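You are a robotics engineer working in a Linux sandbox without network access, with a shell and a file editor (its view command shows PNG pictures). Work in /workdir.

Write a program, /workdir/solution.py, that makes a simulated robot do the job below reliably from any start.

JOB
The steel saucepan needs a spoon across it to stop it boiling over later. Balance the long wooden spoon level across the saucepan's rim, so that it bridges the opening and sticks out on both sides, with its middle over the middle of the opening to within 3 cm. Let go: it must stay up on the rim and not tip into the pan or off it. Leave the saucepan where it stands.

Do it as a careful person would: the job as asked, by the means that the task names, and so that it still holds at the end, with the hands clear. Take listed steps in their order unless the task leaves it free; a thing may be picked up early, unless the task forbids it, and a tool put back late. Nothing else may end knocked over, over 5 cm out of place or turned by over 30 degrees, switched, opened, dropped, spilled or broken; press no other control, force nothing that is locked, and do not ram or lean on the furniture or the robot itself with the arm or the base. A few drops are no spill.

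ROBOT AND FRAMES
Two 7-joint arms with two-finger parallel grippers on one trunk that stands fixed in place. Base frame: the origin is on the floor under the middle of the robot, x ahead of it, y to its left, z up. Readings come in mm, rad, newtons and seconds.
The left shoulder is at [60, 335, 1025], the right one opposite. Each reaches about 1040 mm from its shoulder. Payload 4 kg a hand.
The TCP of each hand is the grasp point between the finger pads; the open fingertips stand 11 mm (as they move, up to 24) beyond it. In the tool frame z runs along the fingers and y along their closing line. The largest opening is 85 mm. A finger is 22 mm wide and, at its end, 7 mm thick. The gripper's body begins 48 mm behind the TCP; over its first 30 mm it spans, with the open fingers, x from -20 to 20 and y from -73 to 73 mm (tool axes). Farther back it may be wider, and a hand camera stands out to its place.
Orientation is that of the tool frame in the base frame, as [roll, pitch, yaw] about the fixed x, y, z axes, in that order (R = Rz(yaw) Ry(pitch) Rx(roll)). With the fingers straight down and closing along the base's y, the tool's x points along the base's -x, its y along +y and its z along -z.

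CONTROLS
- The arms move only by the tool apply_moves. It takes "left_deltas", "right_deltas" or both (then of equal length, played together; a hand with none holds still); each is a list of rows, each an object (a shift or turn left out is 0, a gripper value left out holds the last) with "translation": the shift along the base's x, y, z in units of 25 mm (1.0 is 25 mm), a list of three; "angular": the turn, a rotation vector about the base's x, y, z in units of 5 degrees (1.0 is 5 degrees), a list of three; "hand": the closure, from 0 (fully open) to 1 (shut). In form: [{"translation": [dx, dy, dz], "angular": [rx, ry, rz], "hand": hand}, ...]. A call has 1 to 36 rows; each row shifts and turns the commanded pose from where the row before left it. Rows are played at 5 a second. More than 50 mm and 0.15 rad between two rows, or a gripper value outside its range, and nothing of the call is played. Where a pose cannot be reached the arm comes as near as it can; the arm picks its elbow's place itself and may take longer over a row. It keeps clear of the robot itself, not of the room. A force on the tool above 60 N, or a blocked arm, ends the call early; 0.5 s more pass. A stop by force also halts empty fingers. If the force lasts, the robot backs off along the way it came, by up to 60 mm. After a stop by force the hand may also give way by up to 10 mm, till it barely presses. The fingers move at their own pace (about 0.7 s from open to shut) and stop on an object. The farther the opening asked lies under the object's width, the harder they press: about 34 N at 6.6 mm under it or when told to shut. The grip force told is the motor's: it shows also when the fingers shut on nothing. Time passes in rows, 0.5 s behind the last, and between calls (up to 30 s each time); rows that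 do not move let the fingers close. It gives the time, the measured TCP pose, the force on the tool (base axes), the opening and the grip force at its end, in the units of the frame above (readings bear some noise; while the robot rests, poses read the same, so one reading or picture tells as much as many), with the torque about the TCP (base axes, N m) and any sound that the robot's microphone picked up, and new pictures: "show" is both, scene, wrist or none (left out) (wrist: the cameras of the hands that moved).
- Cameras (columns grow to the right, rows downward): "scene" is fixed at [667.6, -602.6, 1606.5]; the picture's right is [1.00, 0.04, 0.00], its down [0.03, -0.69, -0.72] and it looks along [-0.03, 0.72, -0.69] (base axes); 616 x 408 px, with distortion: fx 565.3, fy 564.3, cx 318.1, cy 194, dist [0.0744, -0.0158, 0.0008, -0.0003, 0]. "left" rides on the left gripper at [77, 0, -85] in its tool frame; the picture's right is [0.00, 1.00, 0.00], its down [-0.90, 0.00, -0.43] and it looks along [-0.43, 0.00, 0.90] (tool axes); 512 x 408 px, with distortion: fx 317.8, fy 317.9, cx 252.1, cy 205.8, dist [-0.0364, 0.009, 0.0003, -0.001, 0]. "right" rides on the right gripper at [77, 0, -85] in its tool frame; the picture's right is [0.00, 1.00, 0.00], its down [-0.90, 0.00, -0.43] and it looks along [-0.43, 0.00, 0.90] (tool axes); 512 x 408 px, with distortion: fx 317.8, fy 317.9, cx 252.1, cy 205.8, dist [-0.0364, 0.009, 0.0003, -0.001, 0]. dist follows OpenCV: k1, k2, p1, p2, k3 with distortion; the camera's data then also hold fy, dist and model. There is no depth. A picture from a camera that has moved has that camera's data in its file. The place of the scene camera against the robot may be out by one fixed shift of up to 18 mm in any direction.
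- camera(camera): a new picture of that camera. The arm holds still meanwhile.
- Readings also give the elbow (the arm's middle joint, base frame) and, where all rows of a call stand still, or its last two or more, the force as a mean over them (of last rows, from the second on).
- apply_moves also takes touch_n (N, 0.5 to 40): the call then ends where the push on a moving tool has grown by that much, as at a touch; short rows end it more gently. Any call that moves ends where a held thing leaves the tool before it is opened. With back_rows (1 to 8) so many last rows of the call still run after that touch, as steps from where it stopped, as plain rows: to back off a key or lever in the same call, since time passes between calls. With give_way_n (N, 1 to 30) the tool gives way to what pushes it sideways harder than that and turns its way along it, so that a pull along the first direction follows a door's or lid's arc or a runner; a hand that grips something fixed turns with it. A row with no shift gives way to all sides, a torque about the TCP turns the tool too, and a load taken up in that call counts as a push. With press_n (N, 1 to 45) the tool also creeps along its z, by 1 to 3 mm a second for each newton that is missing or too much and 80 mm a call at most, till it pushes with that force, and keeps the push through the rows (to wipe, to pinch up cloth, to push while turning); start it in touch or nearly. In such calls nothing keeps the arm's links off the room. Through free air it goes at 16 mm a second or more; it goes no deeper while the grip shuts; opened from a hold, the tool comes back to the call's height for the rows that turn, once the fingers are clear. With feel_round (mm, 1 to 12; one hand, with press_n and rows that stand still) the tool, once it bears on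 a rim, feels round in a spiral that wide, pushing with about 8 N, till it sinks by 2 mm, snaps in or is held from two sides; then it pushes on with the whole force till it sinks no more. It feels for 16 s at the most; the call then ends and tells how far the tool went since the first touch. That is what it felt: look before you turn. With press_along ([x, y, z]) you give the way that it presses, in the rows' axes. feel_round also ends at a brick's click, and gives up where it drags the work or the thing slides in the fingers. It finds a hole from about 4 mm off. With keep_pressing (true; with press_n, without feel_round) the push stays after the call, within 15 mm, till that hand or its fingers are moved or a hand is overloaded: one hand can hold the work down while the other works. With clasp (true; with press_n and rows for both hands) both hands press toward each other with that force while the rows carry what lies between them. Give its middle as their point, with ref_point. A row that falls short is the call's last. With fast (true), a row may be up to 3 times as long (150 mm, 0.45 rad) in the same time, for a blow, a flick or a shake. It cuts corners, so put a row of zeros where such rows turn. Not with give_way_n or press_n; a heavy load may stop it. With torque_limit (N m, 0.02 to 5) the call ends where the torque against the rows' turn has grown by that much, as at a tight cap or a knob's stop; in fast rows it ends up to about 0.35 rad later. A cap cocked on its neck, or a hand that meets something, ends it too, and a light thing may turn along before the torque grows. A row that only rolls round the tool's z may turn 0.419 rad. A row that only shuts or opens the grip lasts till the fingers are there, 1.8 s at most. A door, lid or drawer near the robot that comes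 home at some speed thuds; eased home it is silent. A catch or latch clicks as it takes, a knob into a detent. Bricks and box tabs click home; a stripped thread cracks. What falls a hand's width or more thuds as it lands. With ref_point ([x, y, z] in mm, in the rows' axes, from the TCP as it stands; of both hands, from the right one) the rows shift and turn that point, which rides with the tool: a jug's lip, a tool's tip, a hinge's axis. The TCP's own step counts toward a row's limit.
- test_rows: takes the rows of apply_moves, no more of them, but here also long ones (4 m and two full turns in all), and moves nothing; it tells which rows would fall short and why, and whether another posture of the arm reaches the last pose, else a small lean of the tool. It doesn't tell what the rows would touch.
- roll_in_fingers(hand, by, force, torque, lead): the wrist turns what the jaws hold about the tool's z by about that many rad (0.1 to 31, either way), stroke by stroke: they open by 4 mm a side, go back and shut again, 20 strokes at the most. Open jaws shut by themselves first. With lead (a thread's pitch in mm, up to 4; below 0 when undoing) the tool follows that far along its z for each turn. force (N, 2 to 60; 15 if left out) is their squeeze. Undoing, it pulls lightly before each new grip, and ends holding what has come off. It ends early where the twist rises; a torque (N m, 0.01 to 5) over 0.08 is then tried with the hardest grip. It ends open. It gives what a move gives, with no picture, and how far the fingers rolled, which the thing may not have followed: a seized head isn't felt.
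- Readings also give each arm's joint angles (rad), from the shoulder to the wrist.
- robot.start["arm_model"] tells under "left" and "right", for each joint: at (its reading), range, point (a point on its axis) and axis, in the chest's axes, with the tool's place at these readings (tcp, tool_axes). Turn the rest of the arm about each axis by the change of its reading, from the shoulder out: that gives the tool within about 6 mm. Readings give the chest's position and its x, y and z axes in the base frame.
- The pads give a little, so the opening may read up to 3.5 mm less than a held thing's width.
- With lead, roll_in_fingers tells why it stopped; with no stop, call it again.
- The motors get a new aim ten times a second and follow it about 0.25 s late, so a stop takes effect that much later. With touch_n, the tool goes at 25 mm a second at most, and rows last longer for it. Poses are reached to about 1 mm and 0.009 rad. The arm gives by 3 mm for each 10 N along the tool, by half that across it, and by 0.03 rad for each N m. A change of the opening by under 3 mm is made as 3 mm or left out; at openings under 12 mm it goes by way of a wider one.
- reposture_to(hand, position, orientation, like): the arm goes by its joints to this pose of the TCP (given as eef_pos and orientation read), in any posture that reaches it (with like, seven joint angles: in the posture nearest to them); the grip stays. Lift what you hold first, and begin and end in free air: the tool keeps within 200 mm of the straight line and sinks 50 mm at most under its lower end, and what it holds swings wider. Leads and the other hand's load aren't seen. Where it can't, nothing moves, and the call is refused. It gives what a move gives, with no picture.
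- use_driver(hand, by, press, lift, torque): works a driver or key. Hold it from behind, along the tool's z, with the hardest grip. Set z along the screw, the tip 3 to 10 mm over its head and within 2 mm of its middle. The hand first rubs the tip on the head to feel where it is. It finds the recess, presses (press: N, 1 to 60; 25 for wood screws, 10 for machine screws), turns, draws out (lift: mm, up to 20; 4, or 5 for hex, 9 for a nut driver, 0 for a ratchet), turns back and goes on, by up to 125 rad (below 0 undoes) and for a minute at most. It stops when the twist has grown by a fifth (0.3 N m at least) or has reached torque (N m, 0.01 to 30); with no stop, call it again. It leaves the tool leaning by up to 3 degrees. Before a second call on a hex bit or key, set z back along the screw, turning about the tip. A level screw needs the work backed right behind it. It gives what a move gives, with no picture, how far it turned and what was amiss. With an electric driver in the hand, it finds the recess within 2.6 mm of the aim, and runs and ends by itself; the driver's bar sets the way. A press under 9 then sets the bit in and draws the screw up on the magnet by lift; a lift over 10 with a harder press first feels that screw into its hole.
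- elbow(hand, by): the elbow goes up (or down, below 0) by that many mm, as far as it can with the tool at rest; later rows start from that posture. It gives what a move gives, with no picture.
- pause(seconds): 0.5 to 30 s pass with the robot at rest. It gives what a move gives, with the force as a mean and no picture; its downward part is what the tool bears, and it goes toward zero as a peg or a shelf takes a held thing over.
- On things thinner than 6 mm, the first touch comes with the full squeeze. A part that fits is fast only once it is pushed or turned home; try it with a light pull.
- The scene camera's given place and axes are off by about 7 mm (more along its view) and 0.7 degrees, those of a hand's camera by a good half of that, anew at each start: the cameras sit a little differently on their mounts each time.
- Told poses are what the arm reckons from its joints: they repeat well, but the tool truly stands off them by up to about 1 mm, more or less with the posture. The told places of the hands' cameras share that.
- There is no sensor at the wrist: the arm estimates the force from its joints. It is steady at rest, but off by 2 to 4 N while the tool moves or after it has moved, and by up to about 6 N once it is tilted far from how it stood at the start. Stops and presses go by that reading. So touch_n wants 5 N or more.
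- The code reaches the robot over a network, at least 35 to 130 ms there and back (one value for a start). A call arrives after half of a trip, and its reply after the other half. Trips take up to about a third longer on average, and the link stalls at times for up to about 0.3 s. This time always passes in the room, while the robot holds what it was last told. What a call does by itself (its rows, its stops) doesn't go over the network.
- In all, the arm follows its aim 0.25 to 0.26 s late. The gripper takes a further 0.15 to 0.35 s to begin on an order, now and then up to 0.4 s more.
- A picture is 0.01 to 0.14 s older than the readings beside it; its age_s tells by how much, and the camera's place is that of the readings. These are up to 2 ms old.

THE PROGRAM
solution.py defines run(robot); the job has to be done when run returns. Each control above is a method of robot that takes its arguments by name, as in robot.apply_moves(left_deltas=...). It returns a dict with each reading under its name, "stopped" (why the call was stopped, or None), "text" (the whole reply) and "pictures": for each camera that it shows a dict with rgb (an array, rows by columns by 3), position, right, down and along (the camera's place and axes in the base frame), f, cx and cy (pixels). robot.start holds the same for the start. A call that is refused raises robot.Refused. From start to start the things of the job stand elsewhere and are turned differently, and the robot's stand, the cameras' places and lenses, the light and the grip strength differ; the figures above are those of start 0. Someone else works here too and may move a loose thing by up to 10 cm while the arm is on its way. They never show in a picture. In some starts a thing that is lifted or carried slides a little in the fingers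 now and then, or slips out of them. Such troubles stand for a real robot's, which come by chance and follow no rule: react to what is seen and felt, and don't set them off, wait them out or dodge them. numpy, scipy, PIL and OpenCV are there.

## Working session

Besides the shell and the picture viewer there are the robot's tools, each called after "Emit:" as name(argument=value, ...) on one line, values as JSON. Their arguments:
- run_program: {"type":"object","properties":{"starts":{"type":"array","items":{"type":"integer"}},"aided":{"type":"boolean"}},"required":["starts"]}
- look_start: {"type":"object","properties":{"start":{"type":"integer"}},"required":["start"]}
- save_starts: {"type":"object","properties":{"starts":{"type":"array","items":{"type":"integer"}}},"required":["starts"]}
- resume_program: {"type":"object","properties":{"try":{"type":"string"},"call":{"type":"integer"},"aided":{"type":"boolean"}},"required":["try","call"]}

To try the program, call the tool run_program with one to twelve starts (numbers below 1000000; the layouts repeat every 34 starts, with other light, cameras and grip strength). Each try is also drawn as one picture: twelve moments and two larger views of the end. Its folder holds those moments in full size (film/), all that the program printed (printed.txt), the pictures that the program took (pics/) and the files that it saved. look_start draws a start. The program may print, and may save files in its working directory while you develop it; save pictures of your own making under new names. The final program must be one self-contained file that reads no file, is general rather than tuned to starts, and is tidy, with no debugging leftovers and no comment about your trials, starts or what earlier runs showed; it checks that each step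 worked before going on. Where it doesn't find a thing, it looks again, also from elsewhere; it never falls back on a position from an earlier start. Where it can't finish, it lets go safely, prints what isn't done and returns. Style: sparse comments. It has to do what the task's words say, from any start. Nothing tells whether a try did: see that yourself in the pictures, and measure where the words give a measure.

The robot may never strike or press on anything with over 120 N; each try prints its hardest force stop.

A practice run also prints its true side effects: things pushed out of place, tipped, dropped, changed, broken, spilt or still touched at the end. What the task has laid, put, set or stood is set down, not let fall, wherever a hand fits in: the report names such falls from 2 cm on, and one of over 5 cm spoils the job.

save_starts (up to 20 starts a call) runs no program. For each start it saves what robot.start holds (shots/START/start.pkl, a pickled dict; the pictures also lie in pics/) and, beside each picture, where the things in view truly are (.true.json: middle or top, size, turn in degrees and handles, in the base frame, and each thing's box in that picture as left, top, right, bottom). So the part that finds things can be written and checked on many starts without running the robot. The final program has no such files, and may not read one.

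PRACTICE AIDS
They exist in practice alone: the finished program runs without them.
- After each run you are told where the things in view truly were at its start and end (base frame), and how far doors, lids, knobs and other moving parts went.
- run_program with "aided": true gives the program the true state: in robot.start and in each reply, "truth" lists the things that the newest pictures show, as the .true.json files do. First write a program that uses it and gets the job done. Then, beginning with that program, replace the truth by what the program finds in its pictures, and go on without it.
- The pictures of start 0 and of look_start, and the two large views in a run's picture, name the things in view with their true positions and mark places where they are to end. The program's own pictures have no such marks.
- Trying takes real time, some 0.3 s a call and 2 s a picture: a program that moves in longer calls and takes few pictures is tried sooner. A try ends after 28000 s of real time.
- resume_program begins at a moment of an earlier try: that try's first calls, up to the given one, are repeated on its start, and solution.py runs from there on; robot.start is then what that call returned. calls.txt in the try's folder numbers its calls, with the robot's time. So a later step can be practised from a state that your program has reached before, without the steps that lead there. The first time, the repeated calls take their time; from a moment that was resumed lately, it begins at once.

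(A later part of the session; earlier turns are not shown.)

```bash
cd /workdir && cat src/a_see.py
```

```text
"""Lay the wooden spoon level across the saucepan's rim, its middle over the middle of the opening."""
import contextlib
import itertools
from collections import namedtuple

import cv2
import numpy as np
from scipy.spatial import cKDTree
from scipy.spatial.transform import Rotation

UP = np.array([0.0, 0.0, 1.0])
rad = np.radians

# Spoon frame: origin midway along the shaft's axis, x toward the head, z up. Lengths are in mm.
SPOON_HALF = 149.5
SHAFT_RADIUS = 5.7
HEAD_CENTRE = np.array([107.5, 0.0, 1.5])
HEAD_RADII = np.array([42.0, 24.0, 8.0])

PAN_RADIUS = 89.0
PAN_HEIGHT = 92.5
PAN_HANDLE_END = 255.0

Pose = namedtuple("Pose", "at axes")
Pan = namedtuple("Pan", "at heading")


def unit(vector):
    return vector / np.linalg.norm(vector, axis=-1, keepdims=True)


def wrap(angle):
    return (angle + np.pi) % (2 * np.pi) - np.pi


def bearing(vector):
    return np.arctan2(vector[..., 1], vector[..., 0])


def compass(angle):
    return np.stack([np.cos(angle), np.sin(angle), np.zeros_like(angle)], -1)


def frame_along(direction):
    x = unit(direction)
    y = unit(np.cross(UP, x))
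    return np.stack([x, y, np.cross(x, y)], -1)


def ramp(value, zero, one):
    return np.clip((value - zero) / (one - zero), 0, 1)


class View:
    """One picture with its camera model, a brightness map and a map of how much each pixel looks like the spoon's wood."""

    def __init__(self, name, picture):
        self.origin = np.array(picture["position"], float)
        self.axes = np.array([picture[key] for key in ("right", "down", "along")], float)
        self.focal = np.array([picture["f"], picture.get("fy", picture["f"])], float)
        self.centre = np.array([picture["cx"], picture["cy"]], float)
        self.dist = np.array(picture.get("dist", np.zeros(5)), float)
        self.slack = 3.0 if name == "scene" else 1.0
        log = np.log(cv2.GaussianBlur(np.asarray(picture["rgb"], np.float32), (0, 0), 0.8) + 8)
        self.light = log.mean(2)
        red, yellow = log[..., 0] - log[..., 1], log[..., 1] - log[..., 2]
        grey = (self.light > np.percentile(self.light, 45)) & (abs(red) < 0.25) & (abs(yellow) < 0.28)
        if grey.any():
            red, yellow = red - np.median(red[grey]), yellow - np.median(yellow[grey])
        self.wood = np.minimum(ramp(red, 0.03, 0.22), ramp(yellow, 0.03, 0.28))
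        self.wood *= ramp(red, 0.46, 0.36) * ramp(yellow, 0.70, 0.56)

    def project(self, points):
        local = (points - self.origin) @ self.axes.T
        depth = np.maximum(local[..., 2], 1e-3)
        x, y = np.clip(local[..., 0] / depth, -2, 2), np.clip(local[..., 1] / depth, -2, 2)
        k1, k2, p1, p2, k3 = self.dist
        r = np.minimum(x * x + y * y, 1.5)
        gain = 1 + r * (k1 + r * (k2 + r * k3))
        bent = [x * gain + 2 * p1 * x * y + p2 * (r + 2 * x * x), y * gain + p1 * (r + 2 * y * y) + 2 * p2 * x * y]
        return np.stack(bent, -1) * self.focal + self.centre

    def sample(self, image, points):
        """Values of the image at a 2-D grid of points in space; nan outside the picture."""
        pixels = self.project(points).astype(np.float32)
        return cv2.remap(image, pixels, None, cv2.INTER_LINEAR, borderValue=np.nan)

    def rays(self, pixels):
        flat = (np.array(pixels, float).reshape(-1, 1, 2) - self.centre) / self.focal
        flat = cv2.undistortPoints(flat, np.eye(3), self.dist)[:, 0]
        return unit(np.c_[flat, np.ones(len(flat))] @ self.axes)


def spoon_outline(spoon, eye):
    """Points and outward normals of the spoon's outline as seen from the eye, and the part (0 shaft, 1 head, 2 tail) of each."""
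    eye = (eye - spoon.at) @ spoon.axes
    x = np.array([1.0, 0.0, 0.0])
    axis = np.linspace(-140, 55, 16)[:, None] * x
    side = unit(np.cross(x, eye))
    sight = unit((eye - HEAD_CENTRE) / HEAD_RADII)
    across = unit(np.cross(x, sight))
    turn = np.linspace(-2.5, 2.5, 24)[:, None]
    ring = np.cos(turn) * np.cross(sight, across) + np.sin(turn) * across
    tail = -SPOON_HALF * x
    backward = unit(np.cross(side, eye - tail))
    backward = backward * -np.sign(backward[0])
    points = [axis + SHAFT_RADIUS * side, axis - SHAFT_RADIUS * side, HEAD_CENTRE + ring * HEAD_RADII,
              tail + np.outer([-1.5, -0.5, 0.5, 1.5], side)]
    normals = [np.tile(side, (16, 1)), np.tile(-side, (16, 1)), unit(ring / HEAD_RADII), np.tile(backward, (4, 1))]
    parts = np.repeat([0, 1, 2], [32, 24, 4])
    return spoon.at + np.vstack(points) @ spoon.axes.T, np.vstack(normals) @ spoon.axes.T, parts


def wood_edges(view, points, normals, reach):
    """How far along each normal the wood ends; nan where no such edge is in reach."""
    pixel = np.linalg.norm(points - view.origin, axis=1).mean() / view.focal[0]
    span = max(2 * pixel, 1.5)
    steps = np.arange(-reach, reach + 0.01, 0.5)
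    line = points[:, None] + steps[:, None] * normals[:, None]
    inner, outer = (view.sample(view.wood, line + way * span * normals[:, None]) for way in (-1, 1))
    drop = np.nan_to_num(inner - outer) * (inner > 0.6)
    best = steps[np.argmax(drop * (1 - 0.3 * (steps / reach) ** 2), 1)]
    weight = np.maximum(drop - 0.6 * drop.max(1, keepdims=True), 0) * (abs(steps - best[:, None]) <= 2 * span) + 1e-9
    return np.where(drop.max(1) > 0.4, weight @ steps / weight.sum(1), np.nan), pixel


def fit_spoon(views, guess, pivot=0.0, trust=(0.0, 0.0)):
    """Pull the model's outline onto the wood's edges in all views, each camera being allowed its own small offset.

    The trusts hold the guess's height at the pivot (1/mm) and its pitch (1/rad); its roll is kept.
    Returns the pose and, for each view, the matched share of shaft, head and tail.
    """
    spoon, offsets = guess, np.zeros((len(views), 3))
    for reach in np.geomspace(16, 4, 8):
        hinges = np.stack([UP, unit(np.cross(spoon.axes[:, 0], UP))], 1)
        matrix, wanted, matched = [], [], []
        for k, view in enumerate(views):
            points, normals, parts = spoon_outline(spoon, view.origin - offsets[k])
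            miss, pixel = wood_edges(view, points + offsets[k], normals, reach)
            matched.append([np.mean(abs(miss[parts == part]) < 1.5 + pixel) for part in range(3)])
            weight = np.nan_to_num(1 / np.sqrt(1 + (3 * miss / reach) ** 2)) / (0.6 + pixel)
            stiffness = 1 / (view.slack * (2 + 0.005 * np.linalg.norm(spoon.at - view.origin)))
            rows = np.zeros((len(points) + 3, 5 + offsets.size))
            rows[:-3, :5] = np.c_[normals, np.cross(points - spoon.at, normals) @ hinges] * weight[:, None]
            rows[:, 5 + 3 * k:8 + 3 * k] = np.vstack([normals * weight[:, None], stiffness * np.eye(3)])
            matrix.append(rows)
            wanted.append(np.r_[np.nan_to_num(miss) * weight, -stiffness * offsets[k]])
        pitch = guess.axes[2, 0] - spoon.axes[2, 0]
        priors = np.array([(0, 0, 1, 0, pivot), (0, 0, 0, 0, 1)]) * np.c_[list(trust)]
        damping = np.diag([0.05, 0.05, 0.05, 5, 5])
        matrix.append(np.pad(np.vstack([priors, damping]), ((0, 0), (0, offsets.size))))
        wanted.append(np.r_[np.array([guess.at[2] - spoon.at[2] + pivot * pitch, pitch]) * trust, np.zeros(5)])
        step = np.linalg.lstsq(np.vstack(matrix), np.concatenate(wanted), rcond=None)[0]
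        spoon = Pose(spoon.at + step[:3], Rotation.from_rotvec(hinges @ step[3:5]).as_matrix() @ spoon.axes)
        offsets += step[5:].reshape(-1, 3)
    return spoon, np.array(matched)


def spoon_guesses(view, heights):
    """For each wood-coloured blob, all the poses whose head and shaft would fall on it."""
    mask = cv2.morphologyEx((view.wood > 0.6).astype(np.uint8), cv2.MORPH_OPEN, np.ones((2, 2), np.uint8))
    _, labels, stats, _ = cv2.connectedComponentsWithStats(mask)
    depth = cv2.distanceTransform(mask, cv2.DIST_L2, 5)
    blobs = [np.argwhere(labels == k) for k in np.flatnonzero(stats[:, cv2.CC_STAT_AREA] > 120) if k]
    for blob in sorted(blobs, key=lambda pixels: -depth[tuple(pixels.T)].max())[:4]:
        thickness = depth[tuple(blob.T)]
        head = blob[thickness > 0.85 * thickness.max()].mean(0)
        span = np.linalg.norm(blob - head, axis=1)
        head_ray, tail_ray = view.rays([head[::-1], blob[span > 0.9 * span.max()].mean(0)[::-1]])
        if thickness.max() < 3 or head_ray[2] > -0.2 or head_ray @ tail_ray > 0.9999:
            continue
        slant = rad(np.arange(-72, 73, 3))[:, None]
        forward = np.sin(slant) * head_ray - np.cos(slant) * unit(tail_ray - (tail_ray @ head_ray) * head_ray)
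        axes = frame_along(forward[abs(forward[:, 2]) < 0.85])
        heads = view.origin + (heights - view.origin[2])[:, None] / head_ray[2] * head_ray
        if len(axes):
            yield (heads[:, None] - axes @ HEAD_CENTRE).reshape(-1, 3), np.tile(axes, (len(heads), 1, 1))


def find_spoon(views, heights):
    """The spoon's pose, searched with its head at the given heights; None if it isn't seen well."""
    body = [(s, 0, 0) for s in np.linspace(-142, 50, 8)] + [(107 + s, t, 4) for s, t in ((-28, 0), (32, 0), (0, 17), (0, -17))]
    beside = [(s, t, 0) for s in (-120, -40, 40) for t in (-22, 22)] + [(107, -38, 4), (107, 38, 4), (165, 0, 4), (-165, 0, 0)]
    probes = np.array(body + beside, float)
    signs = np.r_[np.full(len(body), 1 / len(body)), np.full(len(beside), -1 / len(beside))]
    spread = [cv2.GaussianBlur(cv2.dilate(view.wood, np.ones((5, 5))), (0, 0), 1.5) for view in views]
    guesses = []
    for source in views:
        for places, axes in spoon_guesses(source, heights):
            points = places[:, None] + probes @ axes.transpose(0, 2, 1)
            score = sum(np.nan_to_num(view.sample(wood, points)) @ signs for view, wood in zip(views, spread))
            score -= 0.1 * abs(axes[:, 2, 0])
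            guesses.append((score.max(), Pose(places[score.argmax()], axes[score.argmax()])))
    guesses.sort(key=lambda guess: -guess[0])
    fits = [fit_spoon(views, guess) for _, guess in guesses[:4]]
    fits = [(spoon, matched) for spoon, matched in fits
            if matched[:, 1].max() > 0.5 and matched[:, 0].max() > 0.4 and (matched[:, :2].mean(1) > 0.25).sum() > 1]
    return max(fits, key=lambda fit: (fit[1] @ [0.45, 0.45, 0.1]).sum())[0] if fits else None


def track_spoon(views, guess, pivot):
    """The spoon's pose at a guess, or slid along or swung about the pivot from there; None if the first view doesn't show it."""
    changes = [(slide, 0) for slide in (0, -30, 30, -60, 60, -90, 90)] + [(0, swing) for swing in (-10, 10, 20, 32, 45)]
    best, best_score = None, -np.inf
    for slide, swing in changes:
        axes = guess.axes @ Rotation.from_euler("y", swing, degrees=True).as_matrix()
        start = Pose(guess.at + pivot * guess.axes[:, 0] + (slide - pivot) * axes[:, 0], axes)
        spoon, matched = fit_spoon(views, start, pivot - slide, trust=(0.5, 30.0))
        score = (matched @ [0.3, 1, 0.4]).sum() - 0.25 * bool(slide or swing)
        if matched[0, 0] > 0.2 and score > best_score:
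            best, best_score = spoon, score
    return best
```

```bash
cd /workdir && cat src/b_pan.py src/c_clutter.py src/d_plan.py; cat build.py
```

```text
def edge_map(view, grid):
    """Edges of the picture laid out on a level grid, as complex numbers whose phase is twice the edge normal's bearing."""
    light = view.sample(view.light, grid)
    slope = np.nan_to_num(cv2.Sobel(light, cv2.CV_32F, 0, 1) + 1j * cv2.Sobel(light, cv2.CV_32F, 1, 0))
    clear = 1 - ramp(cv2.dilate(np.nan_to_num(view.sample(view.wood, grid)), np.ones((5, 5))), 0.5, 0.8)
    return (slope ** 2 / (abs(slope) ** 2 + 0.2) * clear).astype(np.complex64)


def ring_response(edges, radii, cell):
    """How well rings of these radii about each grid point agree with the edges, from 0 to 1."""
    half = int(max(radii) / cell) + 3
    x, y = np.mgrid[-half:half + 1, -half:half + 1] * cell
    ring = sum(np.exp(-((np.hypot(x, y) - radius) / cell) ** 2) for radius in radii)
    ring = ring * np.exp(2j * np.arctan2(y, x)) / ring.sum()
    return sum(cv2.filter2D(part(edges), -1, part(ring), borderType=cv2.BORDER_CONSTANT) for part in (np.real, np.imag))


def find_pan(views, level):
    """The middle of the pan's opening and the bearing of its handle; None if it isn't seen well."""
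    cell = 2.0
    x, y = np.mgrid[150:1250:cell, -850:850:cell]
    grid = np.stack([x, y, np.full_like(x, level + PAN_HEIGHT - 2)], -1)
    rims, scores, total = [], [], 0
    for view in views:
        rims.append(edge_map(view, grid))
        floor = edge_map(view, grid - (PAN_HEIGHT - 5) * UP)
        scores.append(ring_response(rims[-1], (82, PAN_RADIUS), cell))
        score = scores[-1] + 0.6 * ring_response(floor, (79,), cell)
        slack = 2 * int(2 * view.slack) + 1
        total = total + cv2.GaussianBlur(cv2.dilate(score, np.ones((slack, slack))), (0, 0), 1.5) / np.sqrt(view.slack)
    peak = np.array(np.unravel_index(total.argmax(), total.shape))
    near = np.linalg.norm(grid - grid[tuple(peak)], axis=2)
    sightings, weights = [], []
    for view, score in zip(views, scores):
        local = np.where(near < 6 + 6 * view.slack, score, 0)
        sightings.append(grid.reshape(-1, 3)[local.argmax()])
        weights.append(max(local.max() - 0.12, 0) / view.slack ** 2)
    if max(weights) < 0.08 or total.max() < 0.25 * len(views):
        return None
    centre = np.average(sightings, 0, weights)
    angles = rad(np.arange(0, 360, 2.0))[:, None, None]
    out, aside = np.mgrid[100:240:4.0, -18:19:2.0]
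    cells = (out + 1j * aside) * np.exp(1j * angles) / cell
    votes = 0
    for edges, sighting in zip(rims, sightings):
        spots = cells + complex(*(sighting - grid[0, 0])[:2]) / cell
        rows, columns = (np.clip(np.rint(part), 0, size - 1).astype(int) for part, size in zip((spots.real, spots.imag), x.shape))
        lengthwise = -(edges[rows, columns] * np.exp(-2j * angles)).real
        votes = votes + np.sqrt(np.prod([np.maximum(side.max(2).mean(1), 0) for side in np.array_split(lengthwise, 2, 2)], 0))
    votes = sum(np.roll(votes, k) for k in (-1, 0, 1))
    return Pan(centre + 2 * UP, angles.ravel()[votes.argmax()])
def find_clutter(first, second, level):
    """Points of the things that stand on the counter, from two pictures taken a step apart along the picture's rows."""
    if (second.origin - first.origin) @ first.axes[0] < 0:
        first, second = second, first
    height, width = first.light.shape
    pixels = np.stack(np.meshgrid(np.arange(width), np.arange(height)), -1)
    rays = np.dstack([(pixels - first.centre) / first.focal, np.ones((height, width))]) @ first.axes
    images = []
    for view in (first, second):
        light = np.nan_to_num(view.sample(view.light, view.origin + rays), nan=view.light.mean())
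        images.append(np.clip(128 + 220 * (light - cv2.GaussianBlur(light, (0, 0), 5)), 0, 255).astype(np.uint8))
    matcher = cv2.StereoSGBM_create(0, 96, 7, 400, 1600, disp12MaxDiff=1, uniquenessRatio=20,
                                    speckleWindowSize=150, speckleRange=1)
    shift = matcher.compute(*images) / 16
    textured = cv2.blur(abs(cv2.Sobel(first.light, cv2.CV_32F, 1, 0)), (3, 3)) > 0.3
    dark = np.maximum(first.light, second.light) < np.median(first.light) - 0.6
    fingers = cv2.dilate((dark & (pixels[..., 1] > 0.6 * height)).astype(np.uint8), np.ones((21, 141))) > 0
    good = (shift > 8) & textured & ~fingers
    base = (second.origin - first.origin) @ first.axes[0]
    points = first.origin + rays[good] * (first.focal[0] * base / shift[good])[:, None]
    points = points[(points[:, 2] > level + 35) & (points[:, 2] < level + 300)]
    cells, counts = np.unique(np.rint(points / 15), axis=0, return_counts=True)
    points = 15 * cells[counts >= 8]
    return points[(np.linalg.norm(points[:, None] - points, axis=2) < 35).sum(1) >= 5]
SIDES = {"left": 1, "right": -1}
SHOULDERS = {arm: np.array([60.0, 335.0 * side, 1025.0]) for arm, side in SIDES.items()}
UPPER_ARM, FOREARM, WRIST_TO_TCP = 420.8, 314.3, 309.5
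CAMERA_ON_TOOL = np.array([77.0, 0.0, -85.0])
FULL_OPENING, NARROW_OPENING = 85.0, 36.0
PAD_CORNER = np.array([-11.0, 0.0, 23.5])
CARRY_MARGIN = 16.0
HEAD_BIAS = 6.0
# The shaft isn't quite round, so pinching it rolls the spoon a little.
PINCH_ROLL = Pose(np.zeros(3), Rotation.from_euler("x", -5, degrees=True).as_matrix())

# Balls (x, y, z, radius) that stand in for the hand, its fingers and the spoon in the clearance checks.
BODY_BALLS = np.array([(0, 0, -75, 30), (0, 0, -110, 43), (-45, 0, -100, 28), (77, 0, -95, 28), (60, 25, -150, 28),
                       (60, -25, -150, 28)] + [(0, 0, z, 48) for z in (-160, -210, -260, -310)], float)
FINGER_BALLS = np.array([(0, 20, 12, 10), (0, 23, -8, 12), (0, 38, -28, 14), (0, 46, -50, 15), (0, 53, -72, 15)], float)
SPOON_BALLS = np.array([(s, 0, 0, 6) for s in np.linspace(-144, 144, 17)]
                       + [(s, t, 3, 8) for s in (88, 107, 126) for t in (-15, 15)], float)

Grip = namedtuple("Grip", "along opening before after")
Plan = namedtuple("Plan", "cost arm grip yaw")


def compose(outer, inner):
    return Pose(outer.at + (outer.axes @ inner.at[..., None])[..., 0], outer.axes @ inner.axes)


def invert(pose):
    return Pose(-pose.at @ pose.axes, pose.axes.T)


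def raised(pose, height):
    return Pose(pose.at + height * UP, pose.axes)


def backed(tool, distance):
    return Pose(tool.at - distance * tool.axes[:, 2], tool.axes)


def tool_axes(yaw, lean, roll=0.0):
    """Fingers down with the camera on the side that the yaw points to, then swung toward that side by the lean."""
    return Rotation.from_euler("ZXY", np.stack([yaw, roll, -lean], -1)).as_matrix() * [1, -1, -1]


def path(arm, start, goal, shares):
    """Tool poses at these shares of the straight way, turning the way round that the wrist can go."""
    ends = []
    for pose in (start, goal):
        yaw, roll, lean = Rotation.from_matrix(pose.axes * [1, -1, -1]).as_euler("ZXY") * [1, 1, -1]
        outward = bearing(pose.at - SHOULDERS[arm])
        ends.append(np.r_[pose.at, outward + wrap(yaw - outward), lean, roll])
    values = ends[0] + np.outer(shares, ends[1] - ends[0])
    return Pose(values[:, :3], tool_axes(*values[:, 3:].T))


def joint_angles(arm, tool):
    """The joint angles with the elbow up, and the distance from shoulder to wrist."""
    wrist = tool.at - WRIST_TO_TCP * tool.axes[..., 2] - SHOULDERS[arm]
    span, swing = np.linalg.norm(wrist, axis=-1), bearing(wrist)
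    elbow = np.arccos(np.clip((span ** 2 - UPPER_ARM ** 2 - FOREARM ** 2) / (2 * UPPER_ARM * FOREARM), -1, 1))
    shoulder = np.arccos(wrist[..., 2] / span) - np.arctan2(FOREARM * np.sin(elbow), UPPER_ARM + FOREARM * np.cos(elbow))
    forearm = Rotation.from_euler("ZY", np.stack([swing, shoulder + elbow], -1)).as_matrix()
    rest = np.swapaxes(forearm, -1, -2) @ tool.axes * [-1, -1, 1]
    roll, bend = bearing(rest[..., :, 2]), np.arccos(np.clip(rest[..., 2, 2], -1, 1))
    twist = np.arctan2(rest[..., 2, 1], -rest[..., 2, 0])
    side = SIDES[arm]
    return np.stack([-side * swing, shoulder, 0 * swing, elbow, side * roll, bend, side * twist], -1), span


def strain(arm, tool):
    """A cost for how near the pose is to the arm's limits; infinite beyond them."""
    joints, span = joint_angles(arm, tool)
    turn = wrap(bearing(-tool.axes[..., 1]) - np.pi / 2 - bearing(tool.at - SHOULDERS[arm]))
    within = ((span < 726) & (joints[..., 1] > -0.1) & (abs(joints[..., 4]) < 2.4) & (abs(joints[..., 5] - 1.1) < 0.85)
              & (abs(joints[..., 6]) < 2.8) & (abs(turn) < rad(150)) & (tool.axes[..., 2, 2] < -0.5))
    return np.where(within, np.maximum(span - 680, 0) ** 2 / 100, np.inf)


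def hand_balls(opening):
    fingers = FINGER_BALLS + [0, (opening - NARROW_OPENING) / 2, 0, 0]
    return np.vstack([BODY_BALLS, fingers, fingers * [1, -1, 1, 1]])


def placed(pose, balls):
    return pose.at[..., None, :] + balls[:, :3] @ np.swapaxes(pose.axes, -1, -2)


def pan_distance(pan, points):
    """How far the points are from the pan's wall or handle."""
    offset = points - pan.at
    wall = np.hypot(np.maximum(abs(np.hypot(offset[..., 0], offset[..., 1]) - (PAN_RADIUS - 4)) - 4, 0),
                    np.maximum(offset[..., 2], 0))
    out = compass(pan.heading)
    nearest = np.clip(offset @ out, PAN_RADIUS + 10, PAN_HANDLE_END - 10)[..., None] * out - 6 * UP
    return np.minimum(wall, np.linalg.norm(offset - nearest, axis=-1) - 14)


def outline_distance(pan, points):
    """How far the points are outside the pan's outline as seen from above."""
    at_rim = points * [1, 1, 0] + pan.at[2] * UP
    return np.minimum(pan_distance(pan, at_rim), np.linalg.norm(at_rim - pan.at, axis=-1) - PAN_RADIUS)


def seat(pan, yaw):
    """The spoon's pose on the rim. It is set a little toward its tail, which brings the heavy head nearer the middle."""
    return Pose(pan.at + SHAFT_RADIUS * UP - HEAD_BIAS * compass(yaw), frame_along(compass(yaw)))


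class Scene:
    """Where the spoon, the pan, the counter top and the other things on it are."""

    def __init__(self, spoon, pan, level, clutter):
        self.pan, self.level = pan, level
        self.flat = spoon.at[2] < level + 18 and abs(spoon.axes[2, 0]) < 0.12
        self.spoon = self.settled(spoon)
        clutter = clutter[(outline_distance(pan, clutter) > 32) & (cKDTree(placed(spoon, SPOON_BALLS)).query(clutter)[0] > 35)]
        # The top of a tall thing may be out of the picture, so it counts as being as high as a bottle.
        columns = [(x, y, z) for x, y, top in clutter for z in np.arange(level + 285 if top > level + 110 else top, level, -15)]
        self.clutter = cKDTree(np.array(columns + [(1e4, 0, 0)]))

    def settled(self, spoon):
        if not self.flat:
            return spoon
        return Pose(np.r_[spoon.at[:2], self.level + SHAFT_RADIUS], frame_along(spoon.axes[:, 0] * [1, 1, 0]))

    def lift(self):
        """How far the spoon has to rise to pass over the rim."""
        lowest = self.spoon.at[2] - SPOON_HALF * abs(self.spoon.axes[2, 0]) - SHAFT_RADIUS
        return max(self.pan.at[2] - lowest, 0) + CARRY_MARGIN

    def sidestep(self, spoon):
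        """The shortest level shift that takes the spoon out from under the pan's rim and handle."""
        shifts = np.concatenate([length * compass(rad(np.arange(0, 360, 20.0))) for length in range(0, 120, 3)])
        gaps = outline_distance(self.pan, placed(spoon, SPOON_BALLS) + shifts[:, None]) - SPOON_BALLS[:, 3]
        return shifts[np.argmax(gaps.min(1) > 10)]

    def pan_gap(self, pose, balls):
        return (pan_distance(self.pan, placed(pose, balls)) - balls[:, 3]).min(-1)

    def clutter_gap(self, pose, balls):
        return (self.clutter.query(placed(pose, balls))[0] - balls[:, 3]).min(-1)

    def crowding(self, tool, grip, opening):
        """A cost for how near the hand comes to the pan, and hand and spoon to other things; infinite if they would touch."""
        balls = hand_balls(opening)
        pan_gap = np.min(self.pan_gap(tool, balls))
        gap = min(np.min(self.clutter_gap(tool, balls)), np.min(self.clutter_gap(compose(tool, invert(grip.after)), SPOON_BALLS)))
        return max(25 - pan_gap, 0) / 3 + max(50 - gap, 0) ** 2 / 60 if pan_gap > 8 and gap > 0 else np.inf

    def grips(self):
        """Ways to pinch the shaft, with their costs, as tool poses in the spoon's frame before and after the fingers close.

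        On the counter, a hand turned askew to the shaft reaches farther; closing the fingers turns the spoon into line.
        A spoon that leans on the pan is instead taken from the side, with the hand rolled about the shaft.
        """
        if self.flat:
            depth, leans, turns = SHAFT_RADIUS, (15, 25, 35, 45, 52), [(skew, 0) for skew in range(-48, 49, 12)]
        else:
            depth, leans, turns = 13.0, (0, 15, 30, 45, 55), [(0, roll) for roll in range(-45, 46, 15)]
        alongs = (-130, -115, -55, -40, -20, 0, 20, 40)
        for facing, along, lean, (skew, roll) in itertools.product((0, 180), alongs, leans, turns):
            corner = np.array([along, 0, 0]) + depth * tool_axes(rad(facing), 0.0, rad(roll))[:, 2]
            before, after = (tool_axes(*rad([yaw, lean, roll])) for yaw in (facing + skew, facing))
            cost = facing / 60 + ((along - 20) / 40) ** 2 + ((lean - 35) / 10) ** 2 / 2 + abs(skew) / 2.5 + abs(roll) / 10
            yield cost, Grip(along, NARROW_OPENING + 0.4 * abs(skew), *(Pose(corner - axes @ PAD_CORNER, axes) for axes in (before, after)))

    def grasp_cost(self, grasp, grip):
        """The crowding on the way down to the spoon; infinite if closing the fingers would swing the spoon into the pan."""
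        swing = np.linspace(placed(self.spoon, SPOON_BALLS), placed(compose(grasp, invert(grip.after)), SPOON_BALLS), 5)
        gaps = (outline_distance(self.pan, swing) - SPOON_BALLS[:, 3]).min(1)
        if gaps.min() < min(gaps[0] - 2, 15) or (grasp.at + grasp.axes @ PAD_CORNER)[2] < self.level - 1:
            return np.inf
        return self.crowding(Pose(grasp.at + np.outer(np.linspace(0, self.lift(), 5), UP), grasp.axes), grip, grip.opening)

    def plan(self, failures):
        """The cheapest arm, grip and bearing on the rim, shunning those that have failed; None if there is none."""
        yaws = rad(np.arange(0, 360, 6.0))
        yaws = yaws[abs(np.sin(yaws - self.pan.heading)) > 0.55]
        seats = raised(seat(self.pan, yaws), CARRY_MARGIN)
        options = []
        for (cost, grip), arm in itertools.product(self.grips(), SIDES):
            grasp = compose(self.spoon, grip.before)
            reach = max(strain(arm, grasp), strain(arm, raised(grasp, self.lift())))
            if reach < np.inf:
                turns = wrap(yaws - bearing(compose(grasp, invert(grip.after)).axes[:, 0]))
                costs = np.maximum(strain(arm, compose(seats, grip.after)), reach) + 2 * abs(turns)
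                cost += sum(1 + 2 * (failed.grip.along == grip.along) for failed in failures if failed.arm == arm)
                options.append((cost + costs, arm, grip, grasp))
        best = Plan(np.inf, None, None, None)
        for costs, arm, grip, grasp in sorted(options, key=lambda option: option[0].min()):
            if costs.min() >= best.cost:
                break
            costs = costs + self.grasp_cost(grasp, grip)
            for k in np.argsort(costs):
                if costs[k] >= best.cost:
                    break
                over = compose(Pose(seats.at[k], seats.axes[k]), grip.after)
                way = path(arm, raised(grasp, self.lift()), over, np.linspace(0, 1, 7))
                cost = costs[k] + self.crowding(way, grip, NARROW_OPENING)
                if cost < best.cost and strain(arm, way).max() < np.inf:
                    best = Plan(cost, arm, grip, yaws[k])
        return best if best.arm else None
import glob,sys
src='\n\n'.join(open(f).read().strip('\n')+'\n' for f in sorted(glob.glob('/workdir/src/*.py')))
for extra in sys.argv[1:]: src+=open(f'/workdir/dev/{extra}.py').read()
open('/workdir/solution.py','w').write(src); compile(src,'s','exec'); print(src.count('\n'),'lines')
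```

```bash
cd /workdir && cat dev/hook.py; echo ------; cat dev/drop.py; echo -----; cat dev/brief.py; ls runs | tail -30; python dev/brief.py runs/014_start21 | tail -80
```

```text
# ---- dev hook
import json as _json, sys as _sys
class _Spy:
    def __init__(s,r):
        s.r=r; s.Refused=r.Refused; s.start={k:v for k,v in r.start.items() if k!='truth'}; s.log=[]; s.n=0; s.T={}; s.rec('start',r.start,{})
    def rec(s,name,r,kw):
        f=_sys._getframe(2); st=[]
        while f and f.f_code.co_name!='run':
            if f.f_code.co_name not in('<listcomp>','<genexpr>'): st.append(f.f_code.co_name)
            f=f.f_back
        tag='/'.join(x for x in st[::-1] if x not in('work','attempt','travel','look'))
        for t in r.get('truth') or []: s.T[t['name']]=t
        s.log.append({'tag':tag,'n':s.n,'time':r.get('time_s'),'truth':r.get('truth'),'pics':list(r.get('pictures') or {}),**{k:r[k] for k in r if k.startswith(('left_','right_'))}})
        _json.dump(s.log,open('log.json','w'))
        line=f"{s.n} {r.get('time_s')} {tag}"
        if name=='camera':
            line+=' cam '+kw['camera']; sp=s.T.get('wooden spoon')
            if sp: line+=f" spoon {sp['centre']} yaw {sp['yaw']} tilt {sp['tilt']} {sp['foot_top_z']} h {sp['handles']}"
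        elif name!='start':
            h=kw.get('hand') or next(k for k in kw if k.endswith('_deltas'))[:-7]
            ex=[l[:90] for l in r['text'].split('\n') if not l.startswith(('left_','right_','chest','time','left joints','right joints','stopped'))]
            line+=f" {h} {r[h+'_eef_pos']} w {r[h+'_width']} F {r[h+'_ft_force']} j {np.round(r[h+'_joint angles'],1).tolist()} {(r['stopped'] or '')[:80]} {ex or ''}"
        open('trace.txt','a').write(line+'\n'); s.n+=1
    def __getattr__(s,name):
        def call(**kw):
            r=getattr(s.r,name)(**kw); s.rec(name,r,kw); return {k:v for k,v in r.items() if k!='truth'}
        return call
def _say(f,fmt):
    def g(*a,**k):
        r=f(*a,**k); open('trace.txt','a').write('      '+f.__name__+' '+('None' if r is None else fmt(r))+'\n'); return r
    return g
_sp=lambda p:f"{np.round(p.at,1)} yaw {np.degrees(bearing(p.axes[:,0])):.1f} pitch {np.degrees(np.arcsin(p.axes[2,0])):.1f}"
find_spoon=_say(find_spoon,_sp); track_spoon=_say(track_spoon,_sp)
find_pan=_say(find_pan,lambda p:f"{np.round(p.at,1)} {np.degrees(p.heading):.0f}")
Scene.plan=_say(Scene.plan,lambda p:f"cost {p.cost:.1f} {p.arm} s {p.grip.along} face {np.degrees(bearing(p.grip.before.axes[:,0])):.0f} lean {np.degrees(np.arcsin(p.grip.before.axes[2,0])):.0f} yaw {np.degrees(wrap(p.yaw)):.0f}")
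_run=run
def run(robot): _run(_Spy(robot))
------

_place=Job.place
def _drop(self,pan,arm,grip,yaw):
    Job.place=_place
    rng=np.random.default_rng(int(abs(self.robot.start['left_eef_pos'][0]*10+self.robot.start['right_eef_pos'][1]*1000)))
    goal=raised(compose(seat(pan,yaw),grip.after),CARRY_MARGIN)
    way=path(arm,self.tool(arm),goal,np.linspace(0,1,101)); d=np.linalg.norm(way.at-goal.at,axis=1)
    want=rng.uniform(40,105); k=np.argmin(abs(d-want))
    self.move(arm,Pose(way.at[k],way.axes[k]),25); print('DROP at',d[k].round())
    self.holder=None; self.fingers(arm,30,30,30); self.failures.clear()
    raise Setback('test drop')
Job.place=_drop
-----
import sys,re
for run in sys.argv[1:]:
    print('==',run); last=None
    for l in open(run+'/trace.txt'):
        l=l.rstrip()
        if ' cam ' in l:
            if 'cam scene' not in l: continue
            l=re.sub(r'None |cam scene spoon|\.0| h \[.*','',l)
        elif re.match(r'\d+ [\d.]+ (survey|scan|unfold)',l): continue
        else: l=re.sub(r'stopped in row (\d+) \(\w+ hand\): ',r'STOP\1 ',l)[:150]
        print(l)
010_start66
010_start67
011_start0
011_start12
011_start15
011_start5
012_start12
012_start15
012_start2
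012_start22
012_start27
012_start5
013_start0
013_start10
013_start11
013_start16
013_start4
013_start6
013_start7
013_start8
014_start16
014_start17
014_start18
014_start20
014_start21
014_start23
014_start24
014_start25
014_start26
014_start4
86 100.5 place/move right [527.9, -418.7, 1036.4] w 11.2 F [-2.7, 1.4, -2.1] j [0.1, 0.3, -0.1, 1.8, 0.8, 1.0, -2.3]
87 102.1 place/feel_down right [527.6, -418.8, 1032.2] w 11.2 F [-2.4, 0.9, -1.2] j [0.1, 0.3, -0.1, 1.8, 0.8, 1.0, -2.3] STOP5 the force on the tool 
88 103.3 place/feel_down right [527.5, -418.7, 1032.2] w 11.2 F [-2.8, 1.2, -1.1] j [0.1, 0.3, -0.1, 1.8, 0.8, 1.0, -2.3] STOP3 the force on the tool 
91 place/sight  [534, -399, 1015] yaw -90 tilt 21 [998, 1031]
      find_pan None
      track_spoon [ 535.1 -403.4 1022.9] yaw -89.7 pitch 1.0
92 105.2 place/move right [527.9, -418.9, 1037.1] w 11.2 F [-1.8, 1.0, -2.3] j [0.1, 0.2, -0.1, 1.8, 0.7, 1.0, -2.2]
93 106.0 place/move right [526.7, -417.4, 1035.5] w 11.2 F [-2.1, 1.0, -2.1] j [0.1, 0.3, -0.1, 1.8, 0.7, 1.0, -2.2]
94 107.4 place/feel_down right [526.3, -417.2, 1032.4] w 11.2 F [-2.1, 1.7, -0.8] j [0.1, 0.3, -0.1, 1.8, 0.7, 1.0, -2.3] STOP4 the force on the tool 
95 108.6 place/feel_down right [526.4, -417.1, 1032.4] w 11.2 F [-1.9, 1.5, -0.4] j [0.1, 0.3, -0.1, 1.8, 0.7, 1.0, -2.3] STOP3 the force on the tool 
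98 place/sight  [533, -397, 1015] yaw -90 tilt 20 [998, 1031]
      find_pan None
      track_spoon [ 534.2 -402.3 1022.7] yaw -90.2 pitch 1.4
99 110.6 place/move right [526.8, -417.5, 1037.3] w 11.2 F [-1.5, 0.9, -2.6] j [0.1, 0.2, -0.1, 1.8, 0.7, 1.0, -2.2]
100 111.4 place/move right [526.9, -416.0, 1035.8] w 11.2 F [-2.1, 1.3, -2.1] j [0.1, 0.2, -0.1, 1.8, 0.7, 1.0, -2.2]
101 112.8 place/feel_down right [526.6, -416.6, 1032.5] w 11.2 F [-2.7, 1.7, -0.3] j [0.1, 0.3, -0.1, 1.8, 0.7, 1.0, -2.2] STOP4 the force on the tool
102 114.1 place/feel_down right [526.5, -416.6, 1032.4] w 11.2 F [-2.3, 1.5, -0.6] j [0.1, 0.2, -0.1, 1.8, 0.7, 1.0, -2.2] STOP3 the force on the tool
105 place/sight  [533, -396, 1015] yaw -91 tilt 20 [999, 1031]
      find_pan None
      track_spoon [ 534.6 -403.8 1022.5] yaw -90.0 pitch 2.8
106 116.1 place/move right [527.3, -417.1, 1036.2] w 11.2 F [-2.7, 1.4, -0.9] j [0.1, 0.2, -0.1, 1.8, 0.7, 1.0, -2.2]
107 116.9 place/move right [525.8, -415.7, 1037.3] w 11.2 F [-3.0, 1.1, -1.0] j [0.1, 0.2, -0.1, 1.8, 0.7, 1.0, -2.2]
108 118.4 place/feel_down right [526.1, -415.6, 1032.7] w 11.2 F [-3.9, 0.6, 0.1] j [0.1, 0.2, -0.1, 1.8, 0.7, 1.0, -2.2] STOP5 the force on the tool 
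109 119.6 place/feel_down right [526.4, -415.4, 1032.8] w 11.2 F [-4.7, 0.8, 0.1] j [0.1, 0.2, -0.1, 1.8, 0.7, 1.0, -2.2] STOP3 the force on the tool 
112 place/sight  [534, -394, 1015] yaw -92 tilt 20 [999, 1030]
      find_pan None
      track_spoon [ 534.7 -386.3 1022.4] yaw -91.8 pitch 0.7
113 121.7 place/move right [525.8, -415.6, 1037.0] w 11.2 F [-4.1, 0.7, -1.5] j [0.1, 0.2, -0.1, 1.8, 0.6, 1.0, -2.1]
114 122.5 place/move right [526.9, -431.3, 1037.3] w 11.2 F [-4.6, 0.8, -0.2] j [0.0, 0.2, -0.1, 1.8, 0.6, 0.9, -2.1]
115 124.2 place/feel_down right [527.0, -431.0, 1032.8] w 11.2 F [-4.4, 0.7, 0.2] j [0.0, 0.2, -0.1, 1.8, 0.6, 0.9, -2.1] STOP6 the force on the tool 
116 125.4 place/feel_down right [527.1, -431.0, 1032.8] w 11.2 F [-4.2, 0.8, 0.3] j [0.0, 0.2, -0.1, 1.8, 0.6, 0.9, -2.1] STOP3 the force on the tool 
117 126.8 put_back right [527.0, -430.8, 1112.2] w 11.2 F [-1.3, 0.7, -0.9] j [0.0, 0.2, -0.1, 1.6, 0.5, 1.1, -1.9]
118 129.3 put_back right [532.6, -193.0, 1111.9] w 11.2 F [-4.7, 0.4, -3.0] j [0.7, 0.7, -0.1, 1.2, 1.0, 1.9, -2.4]
119 131.1 put_back right [532.6, -193.7, 1003.9] w 11.2 F [-2.2, 0.7, -0.7] j [0.7, 0.8, -0.2, 1.4, 0.9, 1.7, -2.6]
120 133.5 put_back/feel_down right [532.5, -192.4, 986.1] w 11.2 F [-2.0, 0.8, -0.5] j [0.7, 0.8, -0.1, 1.4, 0.9, 1.7, -2.7]
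121 135.3 put_back/fingers right [532.4, -192.5, 986.4] w 36.0 F [-1.6, 2.0, -1.8] j [0.7, 0.8, -0.1, 1.4, 0.9, 1.7, -2.6]
122 136.5 withdraw right [523.3, -163.5, 1003.9] w 36.0 F [-3.3, 0.6, -2.0] j [0.7, 0.8, -0.1, 1.3, 0.9, 1.7, -2.6]
123 137.7 withdraw right [524.0, -163.2, 1061.2] w 36.0 F [-3.5, 0.8, -3.3] j [0.8, 0.7, -0.1, 1.2, 0.9, 1.8, -2.5]
132 survey  [539, -170, 922] yaw -84 tilt 13 [909, 935]
      find_spoon [ 547.2 -166.6  914.9] yaw -83.3 pitch 0.2
      find_pan [ 539.7 -403.9 1005.7] 18
      plan cost 1.7 right s 20 face 0 lean 35 yaw -84
137 152.5  left [495.2, 91.4, 1362.5] w 85.2 F [4.8, -3.5, 0.6] j [1.4, -0.2, 0.8, 1.4, 0.1, 1.0, -0.8]
138 156.1 pick/move right [549.0, -182.4, 1056.1] w 36.0 F [-2.2, 0.5, -1.6] j [0.6, 0.7, -0.0, 1.0, 0.5, 1.7, -2.1]
141 pick/confirm/sight  [539, -170, 922] yaw -84 tilt 13 [909, 935]
      find_pan None
      track_spoon [ 544.5 -176.1  918.9] yaw -83.6 pitch 0.4
142 158.4 pick/move right [546.4, -191.3, 984.1] w 36.0 F [-3.3, 1.2, -0.7] j [0.6, 0.7, -0.0, 1.2, 0.5, 1.5, -2.2]
145 pick/confirm/sight  [539, -170, 922] yaw -84 tilt 13 [909, 935]
      find_pan None
      track_spoon [ 544.  -175.9  918.8] yaw -83.6 pitch 0.5
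146 160.5 pick/move right [545.7, -190.6, 952.3] w 36.0 F [-4.0, 2.2, -1.5] j [0.6, 0.7, 0.0, 1.3, 0.5, 1.5, -2.2]
147 162.9 pick/feel_down right [546.0, -190.7, 939.1] w 36.0 F [-3.6, 1.7, 0.9] j [0.6, 0.7, 0.0, 1.3, 0.5, 1.4, -2.2] STOP9 the force on the tool cha
148 164.2 pick/feel_down right [545.9, -190.4, 939.1] w 36.0 F [-3.7, 2.2, 1.0] j [0.6, 0.7, 0.0, 1.3, 0.5, 1.4, -2.2] STOP3 the force on the tool cha
151 pick/confirm/sight  [539, -170, 922] yaw -84 tilt 13 [909, 935]
      find_pan None
      track_spoon [ 543.7 -175.4  918.6] yaw -83.6 pitch 1.1
152 168.6 pick/fingers right [545.8, -190.5, 940.2] w 10.8 F [-3.7, 1.6, 2.8] j [0.6, 0.7, 0.0, 1.3, 0.5, 1.4, -2.2]
153 169.7 lift/move right [554.7, -175.0, 961.0] w 10.8 F [-3.0, 0.8, -1.6] j [0.6, 0.8, 0.0, 1.2, 0.5, 1.5, -2.2]
154 171.3 lift/move right [554.5, -175.3, 1048.9] w 10.8 F [-3.6, 1.6, -2.9] j [0.6, 0.7, 0.0, 1.0, 0.5, 1.7, -2.1]
157 place/sight  [552, -154, 1030] yaw -83 tilt 8 [1019, 1041]
      find_pan None
      track_spoon [ 555.9 -155.6 1028.3] yaw -83.2 pitch 2.2
158 173.2 place/move right [552.7, -175.1, 1046.3] w 10.8 F [-4.8, 1.1, -1.8] j [0.6, 0.6, 0.0, 1.1, 0.5, 1.6, -2.1]
159 175.8 place/move right [535.8, -419.2, 1047.3] w 10.8 F [-2.9, 1.0, -2.2] j [0.2, 0.4, 0.1, 1.6, 0.6, 1.2, -1.8]
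162 place/sight  [535, -398, 1030] yaw -84 tilt 4 [1015, 1045]
      find_pan None
      track_spoon [ 539.6 -400.9 1028.1] yaw -83.7 pitch -1.1
163 177.6 place/move right [536.9, -418.8, 1046.6] w 10.8 F [-3.7, 1.0, -2.4] j [0.3, 0.4, 0.1, 1.6, 0.6, 1.2, -1.9]
164 178.4 place/move right [534.3, -415.7, 1047.7] w 10.8 F [-4.7, 1.3, -2.4] j [0.3, 0.4, 0.1, 1.6, 0.6, 1.2, -1.9]
165 181.0 place/feel_down right [535.0, -416.1, 1032.4] w 10.8 F [-3.5, 1.3, -0.8] j [0.3, 0.4, 0.1, 1.6, 0.6, 1.2, -1.9] STOP10 the force on the tool
166 182.3 place/feel_down right [535.1, -416.0, 1032.4] w 10.8 F [-3.7, 1.5, -0.9] j [0.3, 0.4, 0.1, 1.6, 0.6, 1.2, -1.9] STOP3 the force on the tool 
169 place/sight  [534, -394, 1014] yaw -84 tilt 3 [1005, 1024]
      find_pan None
      track_spoon [ 539.3 -398.2 1012.4] yaw -83.7 pitch 0.8
170 185.8 place/fingers right [535.3, -415.9, 1032.5] w 33.5 F [-2.6, 1.2, -1.2] j [0.3, 0.4, 0.1, 1.6, 0.6, 1.2, -1.9]
171 187.0 withdraw right [534.8, -415.9, 1072.1] w 33.5 F [-1.7, -0.4, 0.4] j [0.3, 0.3, 0.1, 1.5, 0.6, 1.3, -1.8]
180 survey  [534, -394, 1014] yaw -84 tilt 1 [1005, 1023]
      find_spoon [ 543.  -393.5 1008.1] yaw -84.2 pitch -0.2
      find_pan [ 539.4 -402.  1005.7] 16
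```

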